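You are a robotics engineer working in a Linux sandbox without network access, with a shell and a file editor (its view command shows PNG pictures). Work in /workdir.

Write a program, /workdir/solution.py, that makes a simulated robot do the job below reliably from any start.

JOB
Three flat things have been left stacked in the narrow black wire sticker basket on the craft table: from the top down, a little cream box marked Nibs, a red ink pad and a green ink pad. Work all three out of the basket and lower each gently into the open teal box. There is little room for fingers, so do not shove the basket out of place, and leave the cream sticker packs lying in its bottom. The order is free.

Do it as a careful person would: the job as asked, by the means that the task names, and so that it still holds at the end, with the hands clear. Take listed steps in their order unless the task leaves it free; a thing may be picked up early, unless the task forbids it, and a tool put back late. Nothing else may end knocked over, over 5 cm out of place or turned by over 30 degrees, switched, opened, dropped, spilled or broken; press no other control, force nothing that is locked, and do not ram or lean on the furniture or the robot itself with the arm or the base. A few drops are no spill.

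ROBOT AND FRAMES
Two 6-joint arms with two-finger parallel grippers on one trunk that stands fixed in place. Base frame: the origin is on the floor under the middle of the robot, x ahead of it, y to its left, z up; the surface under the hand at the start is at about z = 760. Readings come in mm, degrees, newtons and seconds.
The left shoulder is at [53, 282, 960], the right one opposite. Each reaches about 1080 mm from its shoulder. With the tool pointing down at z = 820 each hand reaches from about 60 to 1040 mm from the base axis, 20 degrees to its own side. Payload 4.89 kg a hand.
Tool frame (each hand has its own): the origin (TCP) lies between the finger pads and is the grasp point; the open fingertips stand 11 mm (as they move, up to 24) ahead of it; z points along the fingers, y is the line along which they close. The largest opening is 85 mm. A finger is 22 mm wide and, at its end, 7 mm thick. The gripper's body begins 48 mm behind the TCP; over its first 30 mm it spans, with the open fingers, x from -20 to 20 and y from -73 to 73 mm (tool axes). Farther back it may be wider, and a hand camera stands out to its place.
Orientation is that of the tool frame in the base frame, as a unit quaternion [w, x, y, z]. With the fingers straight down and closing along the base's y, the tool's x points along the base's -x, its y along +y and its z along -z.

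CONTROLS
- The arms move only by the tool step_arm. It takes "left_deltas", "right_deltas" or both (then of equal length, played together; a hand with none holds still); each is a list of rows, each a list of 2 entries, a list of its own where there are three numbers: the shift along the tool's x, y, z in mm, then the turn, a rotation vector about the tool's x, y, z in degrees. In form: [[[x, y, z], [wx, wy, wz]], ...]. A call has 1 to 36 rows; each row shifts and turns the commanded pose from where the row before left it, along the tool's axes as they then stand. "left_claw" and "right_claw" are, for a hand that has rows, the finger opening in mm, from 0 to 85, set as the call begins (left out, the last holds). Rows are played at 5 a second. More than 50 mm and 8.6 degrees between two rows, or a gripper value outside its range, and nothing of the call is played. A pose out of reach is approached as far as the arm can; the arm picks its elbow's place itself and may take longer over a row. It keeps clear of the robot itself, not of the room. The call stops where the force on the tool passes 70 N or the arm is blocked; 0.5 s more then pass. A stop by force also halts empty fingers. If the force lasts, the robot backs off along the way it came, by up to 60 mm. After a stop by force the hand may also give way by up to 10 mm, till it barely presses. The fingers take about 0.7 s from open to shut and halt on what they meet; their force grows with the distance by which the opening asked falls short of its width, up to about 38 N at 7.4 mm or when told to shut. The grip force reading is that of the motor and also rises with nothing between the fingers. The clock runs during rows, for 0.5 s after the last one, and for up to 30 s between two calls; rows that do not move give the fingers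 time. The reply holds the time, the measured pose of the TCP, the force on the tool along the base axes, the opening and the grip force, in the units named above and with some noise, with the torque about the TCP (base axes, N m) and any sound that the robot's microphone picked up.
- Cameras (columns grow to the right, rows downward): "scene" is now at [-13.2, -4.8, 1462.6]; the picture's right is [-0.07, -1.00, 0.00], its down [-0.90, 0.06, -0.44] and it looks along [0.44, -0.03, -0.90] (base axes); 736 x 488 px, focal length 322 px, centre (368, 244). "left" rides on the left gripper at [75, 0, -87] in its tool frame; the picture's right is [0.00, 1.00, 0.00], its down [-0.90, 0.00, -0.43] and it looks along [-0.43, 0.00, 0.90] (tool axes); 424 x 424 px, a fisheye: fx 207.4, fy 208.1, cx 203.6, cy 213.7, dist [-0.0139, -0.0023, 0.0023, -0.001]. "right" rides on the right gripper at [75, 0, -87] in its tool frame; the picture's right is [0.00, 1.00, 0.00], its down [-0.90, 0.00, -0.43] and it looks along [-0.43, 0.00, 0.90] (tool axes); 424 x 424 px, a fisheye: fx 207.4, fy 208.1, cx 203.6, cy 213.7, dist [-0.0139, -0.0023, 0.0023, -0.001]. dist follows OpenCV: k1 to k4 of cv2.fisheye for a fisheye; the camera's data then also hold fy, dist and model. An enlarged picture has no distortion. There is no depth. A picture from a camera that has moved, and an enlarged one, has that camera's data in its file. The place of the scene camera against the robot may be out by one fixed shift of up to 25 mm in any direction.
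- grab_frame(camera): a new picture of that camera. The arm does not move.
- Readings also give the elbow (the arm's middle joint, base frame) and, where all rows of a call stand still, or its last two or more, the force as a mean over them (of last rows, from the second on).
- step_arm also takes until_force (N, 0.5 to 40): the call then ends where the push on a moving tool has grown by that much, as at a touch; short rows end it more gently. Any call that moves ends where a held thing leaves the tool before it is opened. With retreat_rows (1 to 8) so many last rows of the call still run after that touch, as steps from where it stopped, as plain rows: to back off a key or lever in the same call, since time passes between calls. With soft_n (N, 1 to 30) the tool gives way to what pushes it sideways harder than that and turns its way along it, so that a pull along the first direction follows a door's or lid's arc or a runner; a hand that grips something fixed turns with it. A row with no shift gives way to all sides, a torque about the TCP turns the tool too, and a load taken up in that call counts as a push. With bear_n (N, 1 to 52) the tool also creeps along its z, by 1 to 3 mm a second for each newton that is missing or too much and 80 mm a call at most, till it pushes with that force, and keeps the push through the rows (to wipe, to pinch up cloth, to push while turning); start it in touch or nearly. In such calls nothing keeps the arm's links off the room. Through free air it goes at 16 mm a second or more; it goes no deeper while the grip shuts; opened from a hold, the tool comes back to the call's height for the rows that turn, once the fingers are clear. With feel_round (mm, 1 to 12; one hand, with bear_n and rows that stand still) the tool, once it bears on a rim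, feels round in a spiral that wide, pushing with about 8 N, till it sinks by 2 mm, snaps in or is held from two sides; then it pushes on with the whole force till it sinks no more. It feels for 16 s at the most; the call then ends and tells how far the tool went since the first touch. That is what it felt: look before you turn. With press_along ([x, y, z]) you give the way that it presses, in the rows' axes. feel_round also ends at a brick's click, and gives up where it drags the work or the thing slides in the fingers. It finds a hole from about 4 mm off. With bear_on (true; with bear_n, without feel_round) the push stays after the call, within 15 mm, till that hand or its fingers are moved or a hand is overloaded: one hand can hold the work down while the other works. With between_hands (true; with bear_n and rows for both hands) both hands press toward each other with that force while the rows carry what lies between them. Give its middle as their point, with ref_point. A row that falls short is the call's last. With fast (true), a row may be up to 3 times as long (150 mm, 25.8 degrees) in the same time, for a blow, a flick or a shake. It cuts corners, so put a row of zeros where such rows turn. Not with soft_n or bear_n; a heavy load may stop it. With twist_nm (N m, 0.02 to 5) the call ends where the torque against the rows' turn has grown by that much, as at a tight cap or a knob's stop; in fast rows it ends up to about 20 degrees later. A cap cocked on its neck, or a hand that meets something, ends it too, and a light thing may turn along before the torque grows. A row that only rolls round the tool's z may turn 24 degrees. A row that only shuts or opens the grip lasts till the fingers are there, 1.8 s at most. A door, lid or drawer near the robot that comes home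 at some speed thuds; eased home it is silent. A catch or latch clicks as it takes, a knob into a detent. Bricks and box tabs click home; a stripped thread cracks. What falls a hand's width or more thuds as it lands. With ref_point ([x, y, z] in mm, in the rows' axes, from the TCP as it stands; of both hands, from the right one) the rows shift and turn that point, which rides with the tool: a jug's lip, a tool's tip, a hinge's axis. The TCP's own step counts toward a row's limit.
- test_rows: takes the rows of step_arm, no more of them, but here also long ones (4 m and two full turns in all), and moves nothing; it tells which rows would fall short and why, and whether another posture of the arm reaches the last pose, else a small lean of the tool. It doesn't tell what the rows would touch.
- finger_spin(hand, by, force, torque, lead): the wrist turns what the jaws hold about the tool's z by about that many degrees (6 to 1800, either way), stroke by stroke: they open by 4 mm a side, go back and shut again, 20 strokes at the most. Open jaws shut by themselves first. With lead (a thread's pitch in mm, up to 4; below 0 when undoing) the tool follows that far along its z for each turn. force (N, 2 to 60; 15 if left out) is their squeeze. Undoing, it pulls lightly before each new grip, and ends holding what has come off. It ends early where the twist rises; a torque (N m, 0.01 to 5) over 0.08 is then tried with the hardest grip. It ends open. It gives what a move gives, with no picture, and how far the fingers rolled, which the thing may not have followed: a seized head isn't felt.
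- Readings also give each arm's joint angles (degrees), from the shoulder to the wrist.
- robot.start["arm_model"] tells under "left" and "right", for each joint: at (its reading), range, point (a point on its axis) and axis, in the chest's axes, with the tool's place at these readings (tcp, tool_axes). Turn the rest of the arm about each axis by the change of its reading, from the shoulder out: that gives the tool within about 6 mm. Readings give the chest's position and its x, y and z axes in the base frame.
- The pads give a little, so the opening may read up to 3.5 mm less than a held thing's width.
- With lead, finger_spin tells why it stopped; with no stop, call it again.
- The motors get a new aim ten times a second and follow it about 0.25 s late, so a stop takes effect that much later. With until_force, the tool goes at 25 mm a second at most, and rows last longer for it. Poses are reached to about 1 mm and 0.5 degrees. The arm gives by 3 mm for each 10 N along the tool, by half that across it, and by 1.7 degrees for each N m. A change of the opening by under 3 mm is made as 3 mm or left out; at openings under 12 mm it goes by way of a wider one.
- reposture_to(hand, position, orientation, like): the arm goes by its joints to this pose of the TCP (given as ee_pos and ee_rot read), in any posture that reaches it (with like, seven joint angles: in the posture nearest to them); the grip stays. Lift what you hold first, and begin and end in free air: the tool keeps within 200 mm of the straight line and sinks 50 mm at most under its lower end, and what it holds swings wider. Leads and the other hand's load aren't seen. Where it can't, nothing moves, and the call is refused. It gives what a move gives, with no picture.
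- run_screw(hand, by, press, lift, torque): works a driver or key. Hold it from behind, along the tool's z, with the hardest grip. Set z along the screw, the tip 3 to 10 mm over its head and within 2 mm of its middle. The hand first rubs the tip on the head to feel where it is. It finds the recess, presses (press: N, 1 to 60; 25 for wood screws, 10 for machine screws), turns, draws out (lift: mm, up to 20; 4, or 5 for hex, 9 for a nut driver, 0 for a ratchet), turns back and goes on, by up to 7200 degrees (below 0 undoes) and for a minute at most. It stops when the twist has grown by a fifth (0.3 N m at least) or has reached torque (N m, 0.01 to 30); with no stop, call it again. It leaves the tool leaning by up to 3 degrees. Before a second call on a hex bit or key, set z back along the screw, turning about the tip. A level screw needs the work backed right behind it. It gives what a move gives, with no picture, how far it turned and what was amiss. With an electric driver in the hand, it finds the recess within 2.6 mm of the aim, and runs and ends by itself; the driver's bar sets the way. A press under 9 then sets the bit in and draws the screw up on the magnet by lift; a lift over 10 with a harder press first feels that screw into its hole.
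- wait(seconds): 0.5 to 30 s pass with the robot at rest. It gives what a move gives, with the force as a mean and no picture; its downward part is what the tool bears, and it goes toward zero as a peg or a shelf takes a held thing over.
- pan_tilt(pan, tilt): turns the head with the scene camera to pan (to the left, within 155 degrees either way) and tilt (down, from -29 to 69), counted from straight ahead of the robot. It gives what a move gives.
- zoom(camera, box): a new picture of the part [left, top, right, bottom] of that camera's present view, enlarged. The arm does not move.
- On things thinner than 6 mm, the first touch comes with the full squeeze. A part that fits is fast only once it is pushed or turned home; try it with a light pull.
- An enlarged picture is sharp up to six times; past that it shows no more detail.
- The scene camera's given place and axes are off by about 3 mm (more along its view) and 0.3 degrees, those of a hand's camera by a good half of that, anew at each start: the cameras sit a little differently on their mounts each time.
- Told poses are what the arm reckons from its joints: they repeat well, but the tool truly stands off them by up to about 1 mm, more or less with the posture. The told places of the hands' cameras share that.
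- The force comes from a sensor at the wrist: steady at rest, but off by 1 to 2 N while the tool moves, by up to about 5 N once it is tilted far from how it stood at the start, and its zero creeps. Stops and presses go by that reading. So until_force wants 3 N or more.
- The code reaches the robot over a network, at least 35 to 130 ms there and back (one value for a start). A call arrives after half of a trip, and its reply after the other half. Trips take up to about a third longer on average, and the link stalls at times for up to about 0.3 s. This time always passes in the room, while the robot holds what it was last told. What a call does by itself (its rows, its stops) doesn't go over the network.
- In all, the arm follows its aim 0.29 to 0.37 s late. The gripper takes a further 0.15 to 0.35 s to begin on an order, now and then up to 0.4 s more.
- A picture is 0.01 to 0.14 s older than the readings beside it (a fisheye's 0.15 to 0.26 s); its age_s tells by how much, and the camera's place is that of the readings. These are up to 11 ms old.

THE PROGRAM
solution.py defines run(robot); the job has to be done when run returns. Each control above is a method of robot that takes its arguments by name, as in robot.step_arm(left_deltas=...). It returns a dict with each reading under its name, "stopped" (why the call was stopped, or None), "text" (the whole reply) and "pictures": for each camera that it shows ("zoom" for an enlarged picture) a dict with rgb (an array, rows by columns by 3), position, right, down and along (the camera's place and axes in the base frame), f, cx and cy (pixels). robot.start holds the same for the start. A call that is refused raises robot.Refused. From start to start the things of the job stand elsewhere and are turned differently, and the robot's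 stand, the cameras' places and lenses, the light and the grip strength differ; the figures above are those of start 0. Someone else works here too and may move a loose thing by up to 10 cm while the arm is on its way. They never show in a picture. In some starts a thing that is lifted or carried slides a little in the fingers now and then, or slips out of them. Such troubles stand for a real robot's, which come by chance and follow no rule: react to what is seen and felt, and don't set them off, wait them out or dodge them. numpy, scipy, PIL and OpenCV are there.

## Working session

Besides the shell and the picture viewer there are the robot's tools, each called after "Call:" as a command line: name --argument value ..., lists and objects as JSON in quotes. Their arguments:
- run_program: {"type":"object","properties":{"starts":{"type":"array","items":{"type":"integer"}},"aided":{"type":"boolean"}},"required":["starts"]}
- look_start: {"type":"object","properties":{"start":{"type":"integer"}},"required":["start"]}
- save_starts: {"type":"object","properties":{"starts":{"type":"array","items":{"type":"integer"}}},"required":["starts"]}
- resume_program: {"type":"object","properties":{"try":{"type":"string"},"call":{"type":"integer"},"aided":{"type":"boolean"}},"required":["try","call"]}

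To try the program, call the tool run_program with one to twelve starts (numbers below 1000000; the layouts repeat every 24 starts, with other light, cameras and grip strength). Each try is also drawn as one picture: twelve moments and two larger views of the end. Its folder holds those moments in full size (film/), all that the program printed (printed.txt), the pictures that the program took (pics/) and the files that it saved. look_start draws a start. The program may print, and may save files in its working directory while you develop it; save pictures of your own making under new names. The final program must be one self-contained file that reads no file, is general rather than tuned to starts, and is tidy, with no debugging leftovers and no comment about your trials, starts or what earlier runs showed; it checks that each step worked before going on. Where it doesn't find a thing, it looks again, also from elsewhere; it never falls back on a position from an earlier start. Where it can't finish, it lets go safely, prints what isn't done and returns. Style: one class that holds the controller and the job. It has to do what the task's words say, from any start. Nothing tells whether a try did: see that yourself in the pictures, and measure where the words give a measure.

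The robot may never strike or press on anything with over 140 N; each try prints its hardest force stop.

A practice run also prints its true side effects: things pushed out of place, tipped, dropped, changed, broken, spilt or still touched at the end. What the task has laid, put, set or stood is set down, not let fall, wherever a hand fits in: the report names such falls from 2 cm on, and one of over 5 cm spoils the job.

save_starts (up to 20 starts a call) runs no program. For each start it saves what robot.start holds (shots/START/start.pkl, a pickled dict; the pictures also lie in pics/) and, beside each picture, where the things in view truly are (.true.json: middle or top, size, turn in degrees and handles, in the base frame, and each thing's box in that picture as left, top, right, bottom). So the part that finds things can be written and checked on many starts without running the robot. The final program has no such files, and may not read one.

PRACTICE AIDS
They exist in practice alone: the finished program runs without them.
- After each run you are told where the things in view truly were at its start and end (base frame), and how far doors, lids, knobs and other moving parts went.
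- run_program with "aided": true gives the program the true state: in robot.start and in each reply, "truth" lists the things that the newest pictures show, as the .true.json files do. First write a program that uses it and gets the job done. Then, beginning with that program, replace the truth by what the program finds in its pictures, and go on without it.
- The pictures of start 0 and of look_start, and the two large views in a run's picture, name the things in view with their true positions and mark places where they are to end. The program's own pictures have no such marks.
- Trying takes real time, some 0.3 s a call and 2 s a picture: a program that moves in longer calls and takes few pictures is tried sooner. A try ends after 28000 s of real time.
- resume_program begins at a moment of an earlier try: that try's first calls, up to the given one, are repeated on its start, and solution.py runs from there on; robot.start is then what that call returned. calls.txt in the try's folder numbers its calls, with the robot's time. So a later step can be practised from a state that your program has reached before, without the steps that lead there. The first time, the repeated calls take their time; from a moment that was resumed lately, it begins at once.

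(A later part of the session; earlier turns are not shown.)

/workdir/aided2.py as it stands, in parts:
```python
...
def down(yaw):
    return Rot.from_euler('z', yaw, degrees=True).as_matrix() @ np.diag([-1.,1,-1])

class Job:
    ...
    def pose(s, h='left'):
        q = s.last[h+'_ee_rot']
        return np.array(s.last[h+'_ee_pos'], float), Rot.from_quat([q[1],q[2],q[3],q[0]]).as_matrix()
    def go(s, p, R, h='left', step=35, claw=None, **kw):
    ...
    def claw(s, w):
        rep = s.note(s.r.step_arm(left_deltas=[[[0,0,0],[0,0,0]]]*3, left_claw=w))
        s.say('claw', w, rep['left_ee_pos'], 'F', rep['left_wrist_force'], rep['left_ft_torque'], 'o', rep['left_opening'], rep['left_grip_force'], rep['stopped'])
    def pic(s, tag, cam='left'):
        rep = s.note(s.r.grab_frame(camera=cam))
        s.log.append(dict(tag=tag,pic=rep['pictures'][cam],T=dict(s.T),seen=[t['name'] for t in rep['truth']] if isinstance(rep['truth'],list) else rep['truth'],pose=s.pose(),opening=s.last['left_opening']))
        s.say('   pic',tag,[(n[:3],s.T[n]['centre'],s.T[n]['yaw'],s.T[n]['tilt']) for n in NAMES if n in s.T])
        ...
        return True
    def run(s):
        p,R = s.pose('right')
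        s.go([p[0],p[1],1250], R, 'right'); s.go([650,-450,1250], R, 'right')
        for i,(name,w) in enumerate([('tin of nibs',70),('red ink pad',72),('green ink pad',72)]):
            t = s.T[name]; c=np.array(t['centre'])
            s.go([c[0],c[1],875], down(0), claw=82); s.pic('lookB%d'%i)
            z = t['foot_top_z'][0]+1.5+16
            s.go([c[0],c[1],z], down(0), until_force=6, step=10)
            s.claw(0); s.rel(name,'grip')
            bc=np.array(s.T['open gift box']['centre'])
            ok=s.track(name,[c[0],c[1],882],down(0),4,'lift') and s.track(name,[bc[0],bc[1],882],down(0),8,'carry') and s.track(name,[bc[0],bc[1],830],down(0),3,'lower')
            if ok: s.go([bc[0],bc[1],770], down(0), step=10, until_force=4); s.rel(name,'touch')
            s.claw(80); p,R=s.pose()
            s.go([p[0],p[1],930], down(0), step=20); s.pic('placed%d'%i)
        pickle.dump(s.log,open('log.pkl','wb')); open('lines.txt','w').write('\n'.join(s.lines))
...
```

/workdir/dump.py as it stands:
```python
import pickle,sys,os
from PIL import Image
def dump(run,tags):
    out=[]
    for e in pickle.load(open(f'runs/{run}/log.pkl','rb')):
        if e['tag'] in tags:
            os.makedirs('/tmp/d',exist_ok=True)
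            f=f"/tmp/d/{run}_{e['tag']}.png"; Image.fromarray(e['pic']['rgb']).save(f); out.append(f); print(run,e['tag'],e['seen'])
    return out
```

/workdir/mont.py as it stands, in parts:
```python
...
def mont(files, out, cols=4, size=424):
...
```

Call:
run_program --starts '[26,28,29,30,31,35]' --aided true

```text
start 26: the program ran to its end; ended at 48 s after 32 calls; force stops 0; side effects: red pad was dropped, not set down; tin of nibs was dropped, not set down; green pad was dropped, not set down; tin of nibs was let fall 9 cm into its place; red ink pad was let fall 9 cm into its place; green ink pad was let fall 8 cm into its place; picture: runs/009_start26/film.png
truly, at the start (base frame, mm): tin of nibs middle [370.0, 180.0, 830.0], turned 90.0 degrees; open gift box middle [459.0, -132.0, 800.0], turned 170.0 degrees; red ink pad middle [370.0, 180.0, 814.0], turned -180.0 degrees; green ink pad middle [370.0, 180.0, 799.0], turned -180.0 degrees; corner rounder lever middle [404.0, -354.0, 1082.0], turned to -0.0 degrees (shut 0.0, open 82.0); corner rounder ram middle [422.0, -400.0, 987.0], slid to -0.0 (shut 0.0, open 70.0); sage notebook middle [620.0, 179.0, 864.0], turned 128.0 degrees; sage notebook middle [610.0, 171.0, 864.0], turned 128.0 degrees; sage notebook middle [600.0, 164.0, 864.0], turned 128.0 degrees; thick notebook middle [655.0, 15.0, 877.0], turned 100.0 degrees; corner rounder die middle [422.0, -400.0, 872.0], slid to -0.0 (shut 0.0, open 34.0); box of push pins middle [510.0, 210.0, 787.0], turned 95.0 degrees; wire easel middle [611.0, 172.0, 825.0], turned 128.0 degrees; corner rounder middle [419.0, -400.0, 869.0], turned 90.0 degrees; floral planner middle [808.0, 386.0, 650.0], turned 174.0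 degrees; floral planner middle [806.0, 367.0, 650.0], turned 174.0 degrees
truly, at the end (base frame, mm): tin of nibs middle [365.0, 24.0, 768.0], turned -106.0 degrees; open gift box middle [459.0, -132.0, 800.0], turned 170.0 degrees; red ink pad middle [393.0, 75.0, 778.0], turned 177.0 degrees; green ink pad middle [444.0, 10.0, 782.0], turned 177.0 degrees; thick notebook middle [655.0, 15.0, 877.0], turned 100.0 degrees; sage notebook middle [600.0, 164.0, 864.0], turned 128.0 degrees; sage notebook middle [610.0, 171.0, 864.0], turned 128.0 degrees; sage notebook middle [620.0, 179.0, 864.0], turned 128.0 degrees; wire basket middle [375.0, 176.0, 795.0], turned 90.0 degrees; sticker pack middle [375.0, 175.0, 785.0], turned 90.0 degrees; corner rounder lever middle [404.0, -354.0, 1082.0], turned to -0.0 degrees (shut 0.0, open 82.0); sticker pack middle [375.0, 175.0, 771.0], turned 87.0 degrees; box of push pins middle [510.0, 210.0, 787.0], turned 95.0 degrees; wire easel middle [611.0, 172.0, 825.0], turned 128.0 degrees; corner rounder ram middle [422.0, -400.0, 987.0], slid to -0.0 (shut 0.0, open 70.0); eyelet setter lever middle [394.0, -584.0, 1068.0], turned to -0.0 degrees (shut 0.0, open 82.0)
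truly, parts that move: corner rounder lever turns from 0 (shut) to 82 (open) degrees: -0 at the start, -0 to -0 on the way, -0 at the end; corner rounder ram slides from 0 (shut) to 70 (open) mm: -0 at the start, -0 to -0 on the way, -0 at the end; corner rounder die slides from 0 (shut) to 34 (open) mm: -0 at the start, -0 to -0 on the way, -0 at the end; eyelet setter lever turns from 0 (shut) to 82 (open) degrees: -0 at the start, -0 to -0 on the way, -0 at the end; eyelet setter ram slides from 0 (shut) to 70 (open) mm: -0 at the start, -0 to -0 on the way, -0 at the end

start 28: the program ran to its end; ended at 45 s after 32 calls; force stops 0; side effects: tin of nibs was dropped, not set down; red pad was dropped, not set down; green pad was dropped, not set down; tin of nibs was let fall 8 cm into its place; red ink pad was let fall 8 cm into its place; green ink pad was let fall 6 cm into its place; picture: runs/009_start28/film.png
truly, at the start (base frame, mm): tin of nibs middle [370.0, 80.0, 830.0], turned 90.0 degrees; open gift box middle [393.0, -173.0, 800.0], turned -68.0 degrees; red ink pad middle [370.0, 80.0, 814.0], turned -180.0 degrees; green ink pad middle [370.0, 80.0, 799.0], turned -180.0 degrees; corner rounder lever middle [404.0, -454.0, 1082.0], turned to -0.0 degrees (shut 0.0, open 82.0); sage notebook middle [620.0, 79.0, 864.0], turned 128.0 degrees; sage notebook middle [610.0, 71.0, 864.0], turned 128.0 degrees; sage notebook middle [600.0, 64.0, 864.0], turned 128.0 degrees; corner rounder ram middle [422.0, -500.0, 987.0], slid to -0.0 (shut 0.0, open 70.0); thick notebook middle [655.0, -85.0, 877.0], turned 100.0 degrees; box of push pins middle [510.0, 110.0, 787.0], turned 95.0 degrees; wire easel middle [611.0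, 72.0, 825.0], turned 128.0 degrees; corner rounder die middle [422.0, -500.0, 872.0], slid to -0.0 (shut 0.0, open 34.0); wire basket middle [375.0, 75.0, 795.0], turned 90.0 degrees; sticker pack middle [375.0, 75.0, 785.0], turned 90.0 degrees; sticker pack middle [375.0, 75.0, 771.0], turned 88.0 degrees
truly, at the end (base frame, mm): tin of nibs middle [392.0, -45.0, 768.0], turned -68.0 degrees; open gift box middle [394.0, -175.0, 800.0], turned -69.0 degrees; red ink pad middle [371.0, -39.0, 783.0], turned -176.0 degrees; green ink pad middle [370.0, 80.0, 799.0], turned -180.0 degrees; wire basket middle [375.0, 76.0, 795.0], turned 90.0 degrees; sticker pack middle [375.0, 75.0, 785.0], turned 90.0 degrees; sticker pack middle [375.0, 75.0, 771.0], turned 88.0 degrees; sage notebook middle [600.0, 64.0, 864.0], turned 128.0 degrees; thick notebook middle [655.0, -85.0, 877.0], turned 100.0 degrees; sage notebook middle [610.0, 71.0, 864.0], turned 128.0 degrees; box of push pins middle [510.0, 110.0, 787.0], turned 95.0 degrees; sage notebook middle [620.0, 79.0, 864.0], turned 128.0 degrees; corner rounder lever middle [404.0, -454.0, 1082.0], turned to -0.0 degrees (shut 0.0, open 82.0); wire easel middle [611.0, 72.0, 825.0], turned 128.0 degrees; corner rounder ram middle [422.0, -500.0, 987.0], slid to -0.0 (shut 0.0, open 70.0); eyelet setter lever middle [394.0, -684.0, 1068.0], turned to -0.0 degrees (shut 0.0, open 82.0)
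truly, parts that move: corner rounder lever turns from 0 (shut) to 82 (open) degrees: -0 at the start, -0 to -0 on the way, -0 at the end; corner rounder ram slides from 0 (shut) to 70 (open) mm: -0 at the start, -0 to -0 on the way, -0 at the end; corner rounder die slides from 0 (shut) to 34 (open) mm: -0 at the start, -0 to -0 on the way, -0 at the end; eyelet setter lever turns from 0 (shut) to 82 (open) degrees: -0 at the start, -0 to -0 on the way, -0 at the end

start 29: the program ran to its end; ended at 46 s after 32 calls; force stops 0; side effects: tin of nibs was dropped, not set down; green pad was dropped, not set down; tin of nibs was let fall 5 cm into its place; red ink pad was let fall 2 cm into its place; green ink pad was let fall 8 cm into its place; picture: runs/009_start29/film.png
truly, at the start (base frame, mm): tin of nibs middle [320.0, 130.0, 830.0], turned 90.0 degrees; open gift box middle [350.0, -90.0, 800.0], turned 30.0 degrees; red ink pad middle [320.0, 130.0, 814.0], turned -180.0 degrees; green ink pad middle [320.0, 130.0, 799.0], turned -180.0 degrees; sage notebook middle [570.0, 129.0, 864.0], turned 128.0 degrees; sage notebook middle [560.0, 121.0, 864.0], turned 128.0 degrees; sage notebook middle [550.0, 114.0, 864.0], turned 128.0 degrees; thick notebook middle [605.0, -35.0, 877.0], turned 100.0 degrees; corner rounder lever middle [354.0, -404.0, 1082.0], turned to -0.0 degrees (shut 0.0, open 82.0); box of push pins middle [460.0, 160.0, 787.0], turned 95.0 degrees; wire easel middle [561.0, 122.0, 825.0], turned 128.0 degrees; corner rounder ram middle [372.0, -450.0, 987.0], slid to -0.0 (shut 0.0, open 70.0); wire basket middle [325.0, 125.0, 795.0], turned 90.0 degrees; sticker pack middle [325.0, 125.0, 785.0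], turned 90.0 degrees; sticker pack middle [325.0, 125.0, 771.0], turned 88.0 degrees; corner rounder die middle [372.0, -450.0, 872.0], slid to -0.0 (shut 0.0, open 34.0)
truly, at the end (base frame, mm): open gift box middle [350.0, -92.0, 800.0], turned 30.0 degrees; red ink pad middle [343.0, 24.0, 845.0], turned 174.0 degrees; green ink pad middle [355.0, -55.0, 771.0], turned -167.0 degrees; wire basket middle [325.0, 125.0, 795.0], turned 90.0 degrees; sticker pack middle [325.0, 125.0, 785.0], turned 90.0 degrees; thick notebook middle [605.0, -35.0, 877.0], turned 100.0 degrees; sticker pack middle [325.0, 124.0, 771.0], turned 87.0 degrees; sage notebook middle [550.0, 114.0, 864.0], turned 128.0 degrees; sage notebook middle [560.0, 121.0, 864.0], turned 128.0 degrees; sage notebook middle [570.0, 129.0, 864.0], turned 128.0 degrees; box of push pins middle [460.0, 160.0, 787.0], turned 95.0 degrees; wire easel middle [561.0, 122.0, 825.0], turned 128.0 degrees; corner rounder lever middle [354.0, -404.0, 1082.0], turned to -0.0 degrees (shut 0.0, open 82.0); corner rounder ram middle [372.0, -450.0, 987.0], slid to -0.0 (shut 0.0, open 70.0); eyelet setter lever middle [344.0, -634.0, 1068.0], turned to -0.0 degrees (shut 0.0, open 82.0); corner rounder die middle [372.0, -450.0, 872.0], slid to -0.0 (shut 0.0, open 34.0)
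truly, parts that move: corner rounder lever turns from 0 (shut) to 82 (open) degrees: -0 at the start, -0 to -0 on the way, -0 at the end; corner rounder ram slides from 0 (shut) to 70 (open) mm: -0 at the start, -0 to -0 on the way, -0 at the end; corner rounder die slides from 0 (shut) to 34 (open) mm: -0 at the start, -0 to -0 on the way, -0 at the end; eyelet setter lever turns from 0 (shut) to 82 (open) degrees: -0 at the start, -0 to -0 on the way, -0 at the end

start 30: the program ran to its end; ended at 47 s after 32 calls; force stops 0; side effects: tin of nibs was dropped, not set down; red pad was dropped, not set down; tin of nibs was let fall 9 cm into its place; red ink pad was let fall 9 cm into its place; picture: runs/009_start30/film.png
truly, at the start (base frame, mm): tin of nibs middle [320.0, 130.0, 830.0], turned 90.0 degrees; open gift box middle [452.0, -147.0, 800.0], turned 16.0 degrees; red ink pad middle [320.0, 130.0, 814.0], turned -180.0 degrees; green ink pad middle [320.0, 130.0, 799.0], turned -180.0 degrees; corner rounder lever middle [354.0, -404.0, 1082.0], turned to -0.0 degrees (shut 0.0, open 82.0); sage notebook middle [570.0, 129.0, 864.0], turned 128.0 degrees; corner rounder ram middle [372.0, -450.0, 987.0], slid to -0.0 (shut 0.0, open 70.0); sage notebook middle [560.0, 121.0, 864.0], turned 128.0 degrees; sage notebook middle [550.0, 114.0, 864.0], turned 128.0 degrees; thick notebook middle [605.0, -35.0, 877.0], turned 100.0 degrees; box of push pins middle [460.0, 160.0, 787.0], turned 95.0 degrees; wire easel middle [561.0, 122.0, 825.0], turned 128.0 degrees; corner rounder die middle [372.0, -450.0, 872.0], slid to -0.0 (shut 0.0, open 34.0); corner rounder middle [369.0, -450.0, 869.0], turned 90.0 degrees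; eyelet setter lever middle [344.0, -634.0, 1068.0], turned to -0.0 degrees (shut 0.0, open 82.0); wire basket middle [325.0, 125.0, 795.0], turned 90.0 degrees
truly, at the end (base frame, mm): tin of nibs middle [404.0, -34.0, 768.0], turned -64.0 degrees; open gift box middle [452.0, -149.0, 800.0], turned 16.0 degrees; red ink pad middle [373.0, 27.0, 777.0], turned -177.0 degrees; green ink pad middle [415.0, -71.0, 848.0], turned -169.0 degrees; thick notebook middle [605.0, -35.0, 877.0], turned 100.0 degrees; sage notebook middle [550.0, 114.0, 864.0], turned 128.0 degrees; sage notebook middle [560.0, 121.0, 864.0], turned 128.0 degrees; sage notebook middle [570.0, 129.0, 864.0], turned 128.0 degrees; wire easel middle [561.0, 122.0, 825.0], turned 128.0 degrees; wire basket middle [325.0, 126.0, 795.0], turned 90.0 degrees; sticker pack middle [325.0, 126.0, 785.0], turned 90.0 degrees; box of push pins middle [460.0, 160.0, 787.0], turned 95.0 degrees; sticker pack middle [325.0, 126.0, 771.0], turned 88.0 degrees; corner rounder lever middle [354.0, -404.0, 1082.0], turned to -0.0 degrees (shut 0.0, open 82.0); corner rounder ram middle [372.0, -450.0, 987.0], slid to -0.0 (shut 0.0, open 70.0); corner rounder die middle [372.0, -450.0, 872.0], slid to -0.0 (shut 0.0, open 34.0)
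truly, parts that move: corner rounder lever turns from 0 (shut) to 82 (open) degrees: -0 at the start, -0 to -0 on the way, -0 at the end; corner rounder ram slides from 0 (shut) to 70 (open) mm: -0 at the start, -0 to -0 on the way, -0 at the end; corner rounder die slides from 0 (shut) to 34 (open) mm: -0 at the start, -0 to -0 on the way, -0 at the end; eyelet setter lever turns from 0 (shut) to 82 (open) degrees: -0 at the start, -0 to -0 on the way, -0 at the end

start 31: the program ran to its end; ended at 47 s after 32 calls; force stops 0; side effects: tin of nibs was dropped, not set down; red pad was dropped, not set down; tin of nibs was let fall 9 cm into its place; red ink pad was let fall 7 cm into its place; green ink pad was let fall 5 cm into its place; picture: runs/009_start31/film.png
truly, at the start (base frame, mm): tin of nibs middle [320.0, 130.0, 830.0], turned 90.0 degrees; open gift box middle [422.0, -175.0, 800.0], turned -145.0 degrees; red ink pad middle [320.0, 130.0, 814.0], turned -180.0 degrees; green ink pad middle [320.0, 130.0, 799.0], turned -180.0 degrees; corner rounder lever middle [354.0, -404.0, 1082.0], turned to -0.0 degrees (shut 0.0, open 82.0); corner rounder ram middle [372.0, -450.0, 987.0], slid to -0.0 (shut 0.0, open 70.0); sage notebook middle [570.0, 129.0, 864.0], turned 128.0 degrees; sage notebook middle [560.0, 121.0, 864.0], turned 128.0 degrees; sage notebook middle [550.0, 114.0, 864.0], turned 128.0 degrees; thick notebook middle [605.0, -35.0, 877.0], turned 100.0 degrees; corner rounder die middle [372.0, -450.0, 872.0], slid to -0.0 (shut 0.0, open 34.0); box of push pins middle [460.0, 160.0, 787.0], turned 95.0 degrees; wire easel middle [561.0, 122.0, 825.0], turned 128.0 degrees; corner rounder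 middle [369.0, -450.0, 869.0], turned 90.0 degrees; memo pad middle [700.0, -390.0, 764.0], turned 86.0 degrees; eyelet setter lever middle [344.0, -634.0, 1068.0], turned to -0.0 degrees (shut 0.0, open 82.0)
truly, at the end (base frame, mm): 
truly, parts that move: corner rounder lever turns from 0 (shut) to 82 (open) degrees: -0 at the start, -0 to -0 on the way, -0 at the end; corner rounder ram slides from 0 (shut) to 70 (open) mm: -0 at the start, -0 to -0 on the way, -0 at the end; corner rounder die slides from 0 (shut) to 34 (open) mm: -0 at the start, -0 to -0 on the way, -0 at the end; eyelet setter lever turns from 0 (shut) to 82 (open) degrees: -0 at the start, -0 to -0 on the way, -0 at the end

start 35: the program ran to its end; ended at 46 s after 32 calls; force stops 0; side effects: red pad was dropped, not set down; tin of nibs was dropped, not set down; tin of nibs was let fall 6 cm into its place; red ink pad was let fall 5 cm into its place; green ink pad was let fall 4 cm into its place; picture: runs/009_start35/film.png
truly, at the start (base frame, mm): tin of nibs middle [370.0, 130.0, 830.0], turned 90.0 degrees; open gift box middle [410.0, -109.0, 800.0], turned -98.0 degrees; red ink pad middle [370.0, 130.0, 814.0], turned -180.0 degrees; green ink pad middle [370.0, 130.0, 799.0], turned -180.0 degrees; thick notebook middle [655.0, -35.0, 877.0], turned 100.0 degrees; sage notebook middle [620.0, 129.0, 864.0], turned 128.0 degrees; sage notebook middle [610.0, 121.0, 864.0], turned 128.0 degrees; sage notebook middle [600.0, 114.0, 864.0], turned 128.0 degrees; corner rounder lever middle [404.0, -404.0, 1082.0], turned to -0.0 degrees (shut 0.0, open 82.0); box of push pins middle [510.0, 160.0, 787.0], turned 95.0 degrees;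 wire easel middle [611.0, 122.0, 825.0], turned 128.0 degrees; corner rounder ram middle [422.0, -450.0, 987.0], slid to -0.0 (shut 0.0, open 70.0); wire basket middle [375.0, 125.0, 795.0], turned 90.0 degrees; sticker pack middle [375.0, 125.0, 785.0], turned 90.0 degrees; memo pad middle [750.0, -390.0, 764.0], turned 86.0 degrees; corner rounder die middle [422.0, -450.0, 872.0], slid to -0.0 (shut 0.0, open 34.0)
truly, at the end (base frame, mm): open gift box middle [409.0, -116.0, 800.0], turned -96.0 degrees; red ink pad middle [370.0, 12.0, 783.0], turned 173.0 degrees; green ink pad middle [394.0, -15.0, 827.0], turned 174.0 degrees; thick notebook middle [655.0, -35.0, 877.0], turned 100.0 degrees; wire basket middle [375.0, 125.0, 795.0], turned 90.0 degrees; sticker pack middle [375.0, 125.0, 785.0], turned 90.0 degrees; sage notebook middle [600.0, 114.0, 864.0], turned 128.0 degrees; sticker pack middle [375.0, 125.0, 771.0], turned 88.0 degrees; sage notebook middle [610.0, 121.0, 864.0], turned 128.0 degrees; sage notebook middle [620.0, 129.0, 864.0], turned 128.0 degrees; box of push pins middle [510.0, 160.0, 787.0], turned 95.0 degrees; corner rounder lever middle [404.0, -404.0, 1082.0], turned to -0.0 degrees (shut 0.0, open 82.0); wire easel middle [611.0, 122.0, 825.0], turned 128.0 degrees; corner rounder ram middle [422.0, -450.0, 987.0], slid to -0.0 (shut 0.0, open 70.0); eyelet setter lever middle [394.0, -634.0, 1068.0], turned to -0.0 degrees (shut 0.0, open 82.0); corner rounder die middle [422.0, -450.0, 872.0], slid to -0.0 (shut 0.0, open 34.0)
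truly, parts that move: corner rounder lever turns from 0 (shut) to 82 (open) degrees: -0 at the start, -0 to -0 on the way, -0 at the end; corner rounder ram slides from 0 (shut) to 70 (open) mm: -0 at the start, -0 to -0 on the way, -0 at the end; corner rounder die slides from 0 (shut) to 34 (open) mm: -0 at the start, -0 to -0 on the way, -0 at the end; eyelet setter lever turns from 0 (shut) to 82 (open) degrees: -0 at the start, -0 to -0 on the way, -0 at the end
```

```bash
cd /workdir; python3 -c "
from dump import *; from mont import mont
import io,contextlib
with contextlib.redirect_stdout(io.StringIO()):
    f=sum([dump(f'009_start{s}',['dropB0','dropA1','dropA2']) for s in (26,28,29,30,31,35)],[])
from PIL import Image
for x in f: Image.open(x).crop((40,20,384,280)).save(x)
mont(f,'m.png',6,330)"
```

```text
(no output)
```

View /workdir/m.png

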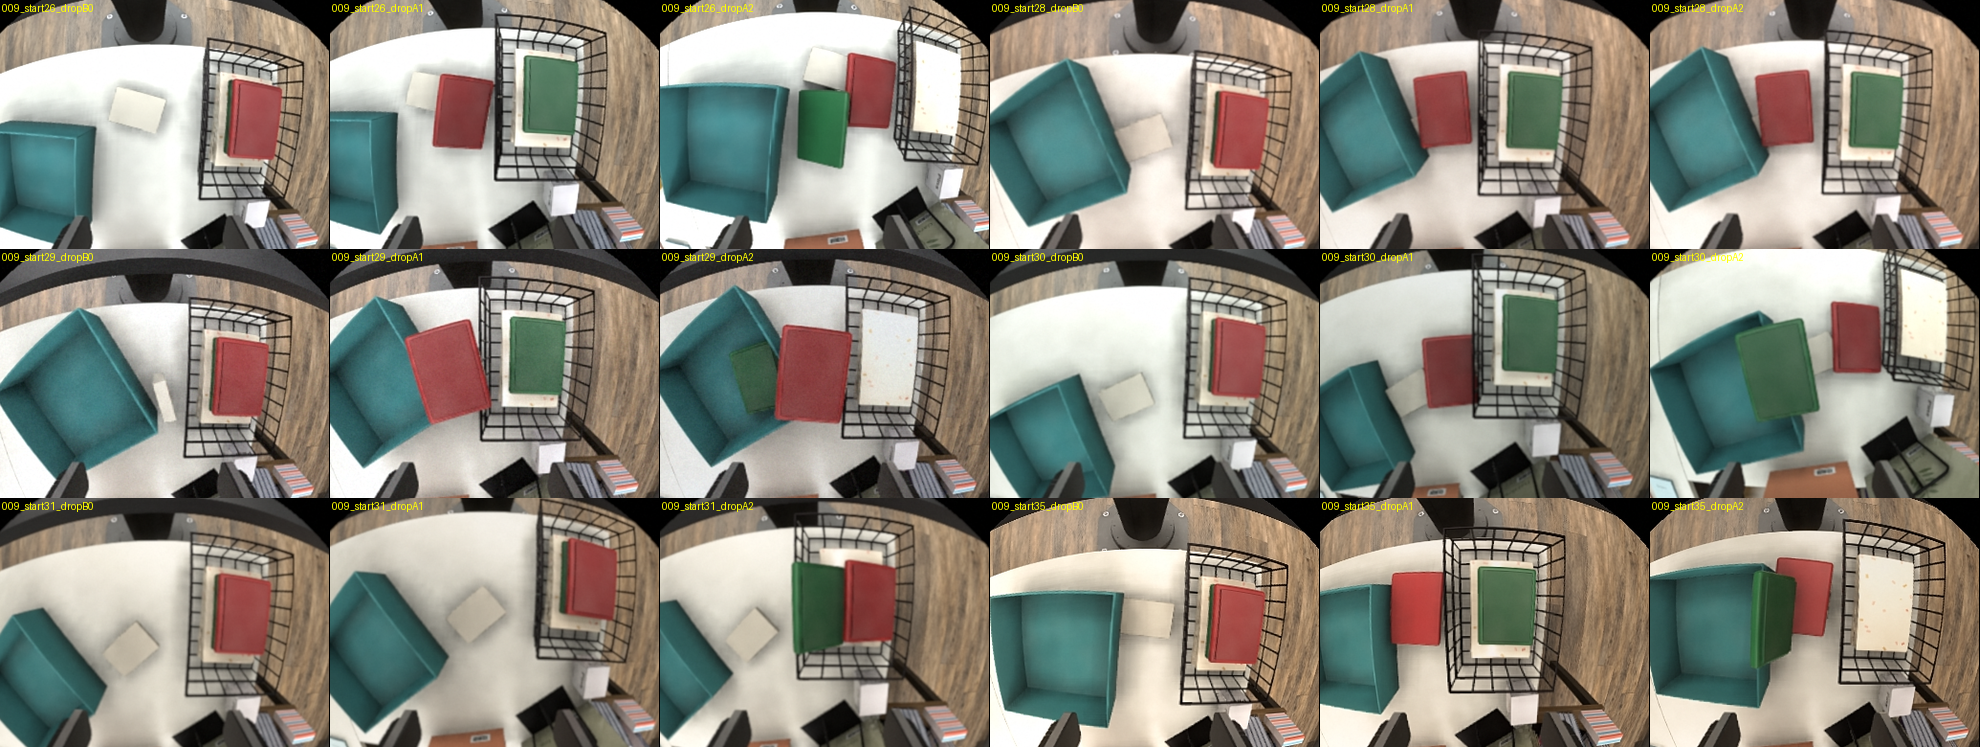

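```bash
cd /workdir; sed -n '/dropB1/,/dropA2/p' runs/009_start28/lines.txt | cut -c1-210 | grep -v '  pic'; echo;  sed -n '/dropB0/,/dropA2/p' runs/009_start31/lines.txt | cut -c1-210| grep -v '  pic'; grep -c 'left the tool' runs/009_*/lines.txt
```

```text
go left [370.  80. 885.] -> [369.4, 79.6, 885.3] F [0.0, -0.1, 0.1] o 82.0  t 32.3 []
go left [370.   80.  807.9] -> [369.8, 80.4, 807.8] F [0.2, -0.6, 2.0] o 82.0  t 36.1 []
claw 0 [369.8, 80.3, 807.7] F [0.2, 0.5, 3.9] [-0.09, 0.07, 0.01] o 72.0 34.0 None
go left [370.  80. 875.] -> [369.6, 80.7, 874.9] F [-0.2, -0.2, -0.2] o 72.0  t 38.9 []
go left [380.9 -39.8 875. ] -> [371.2, 64.1, 875.3] F [0.0, 0.1, 0.7] o 21.2 stopped in row 1 (left hand): the held thing left the tool; the comman t 39.7 []
go left [430.9  -9.8 960. ] -> [430.9, -9.5, 960.3] F [-0.6, 0.1, -0.2] o 84.8  t 43.2 []

go left [320. 130. 885.] -> [319.0, 130.2, 885.5] F [0.6, -0.3, -0.3] o 82.4  t 19.3 []
go left [320.  130.  822.7] -> [320.3, 129.8, 821.9] F [0.2, 0.0, 0.4] o 82.4  t 22.5 []
claw 0 [320.3, 129.7, 822.2] F [0.4, -0.1, 0.7] [0.03, 0.06, 0.01] o 71.9 43.6 None
go left [320. 130. 875.] -> [319.5, 130.7, 874.7] F [0.7, 0.8, -0.2] o 61.2 stopped in row 2 (left hand): the held thing left the tool; the comman t 25.7 []
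go left [373.6 -30.2 875. ] -> [373.0, -30.2, 874.6] F [0.4, -0.2, -0.1] o 0.0  t 27.3 []
go left [ 4.236e+02 -2.000e-01  9.600e+02] -> [423.6, 0.9, 960.7] F [0.4, -0.3, 0.1] o 85.3  t 30.1 []
go left [403.6 -70.2 960. ] -> [403.4, -70.5, 959.5] F [0.6, 0.3, -0.3] o 85.3  t 31.4 []
go left [320. 130. 885.] -> [320.6, 129.7, 883.7] F [0.4, -0.5, -0.1] o 82.4  t 33.6 []
go left [320.  130.  807.9] -> [320.2, 129.9, 808.1] F [0.4, -0.9, 1.2] o 82.4  t 37.3 []
claw 0 [320.1, 130.0, 808.3] F [0.2, -0.2, 0.9] [0.01, 0.03, 0.02] o 71.9 43.4 None
go left [320. 130. 875.] -> [319.8, 130.3, 875.4] F [0.5, -0.8, -1.9] o 71.9  t 40.2 []
go left [346.5  50.7 875. ] -> [346.0, 50.0, 874.5] F [0.3, 0.1, -0.4] o 32.5 stopped in row 3 (left hand): the held thing left the tool; the comman t 41.8 []
go left [396.5  80.7 960. ] -> [396.4, 81.5, 960.2] F [0.3, -0.3, -0.3] o 85.3  t 45.2 []
runs/009_start26/lines.txt:0
runs/009_start28/lines.txt:1
runs/009_start29/lines.txt:0
runs/009_start30/lines.txt:0
runs/009_start31/lines.txt:2
runs/009_start35/lines.txt:0
```

```bash
cd /workdir; cp solution.py aided_drop.py; python3 - <<'EOF'
s=open('aided2.py').read()
i=s.index('    def run(s):')
s=s[:i]+'''    def now(s,name):
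        t=[t for t in (s.last.get('truth') or []) if t['name']==name]
        return t[0] if t else None
    def run(s):
        p,R = s.pose('right')
        s.go([p[0],p[1],1250], R, 'right'); s.go([650,-450,1250], R, 'right')
        c=np.array(s.T['tin of nibs']['centre']); bc=np.array(s.T['open gift box']['centre']); yaw=(s.T['open gift box']['yaw']+45)%90-45
        out=[]
        for i,(name,w,top) in enumerate([('tin of nibs',70,837.5),('red ink pad',72,821.4)]):
          for a in range(3):
            s.go([c[0],c[1],885], down(0), claw=82); s.pic('a')
            s.go([c[0],c[1],top-(17.5,16.3)[i]+15.8], down(0), until_force=5, step=10); s.claw(0); s.go([c[0],c[1],875], down(0))
            if s.last['left_opening']<65: out.append('liftloss'); continue
            y=yaw+(0,0)[i]+((90 if yaw<0 else -90) if i==0 else 0)
            s.go([bc[0],bc[1],875],down(y))
            if s.last['left_opening']<65: print('carry loss',name,s.last['left_opening']); return
            s.go([bc[0],bc[1],770], down(y), step=10, until_force=4); s.claw(82); s.go([bc[0],bc[1],885], down(y)); break
        s.go([bc[0],bc[1],885], down(yaw)); s.pic('b')
        for k in range(14):
            t=s.now(name)
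            if not t or t['tilt']>4 or abs(t['centre'][2]-787)>3: out.append('lies badly'); break
            q=t['centre']; y=(t['yaw']-yaw+90)%180-90+yaw
            s.go([q[0],q[1],830],down(y)); s.go([q[0],q[1],782],down(y),until_force=5,step=10); s.claw(0)
            def r():
                t=s.now(name); p,R=s.pose(); return R.T@(np.array(t['centre'])-p) if t else np.full(3,99.)
            r0=r(); msg=''
            for j,P in enumerate([(0,0,830),(0,0,880),(20,0,880),(-20,0,880),(0,0,880),(0,0,830)]):
                s.go([bc[0]+P[0],bc[1]+P[1],P[2]],down(yaw),step=20); r1=r()
                if s.last['left_opening']<65: msg+=f' LOST@{j} o{s.last["left_opening"]}'; break
                if np.abs(r1-r0).max()>1.8: msg+=f' slide@{j} {np.round(r1-r0,1)} t{s.now(name)["tilt"]}'
                r0=r1
            else: s.go([bc[0],bc[1],770], down(yaw), step=10, until_force=4)
            out.append(msg or '.')
            s.claw(82); s.go([bc[0],bc[1],860],down(yaw))
        print('|'.join(out))
def run(robot):
    Job(robot).run()
'''
open('solution.py','w').write(s)
EOF
```

```text
(no output)
```

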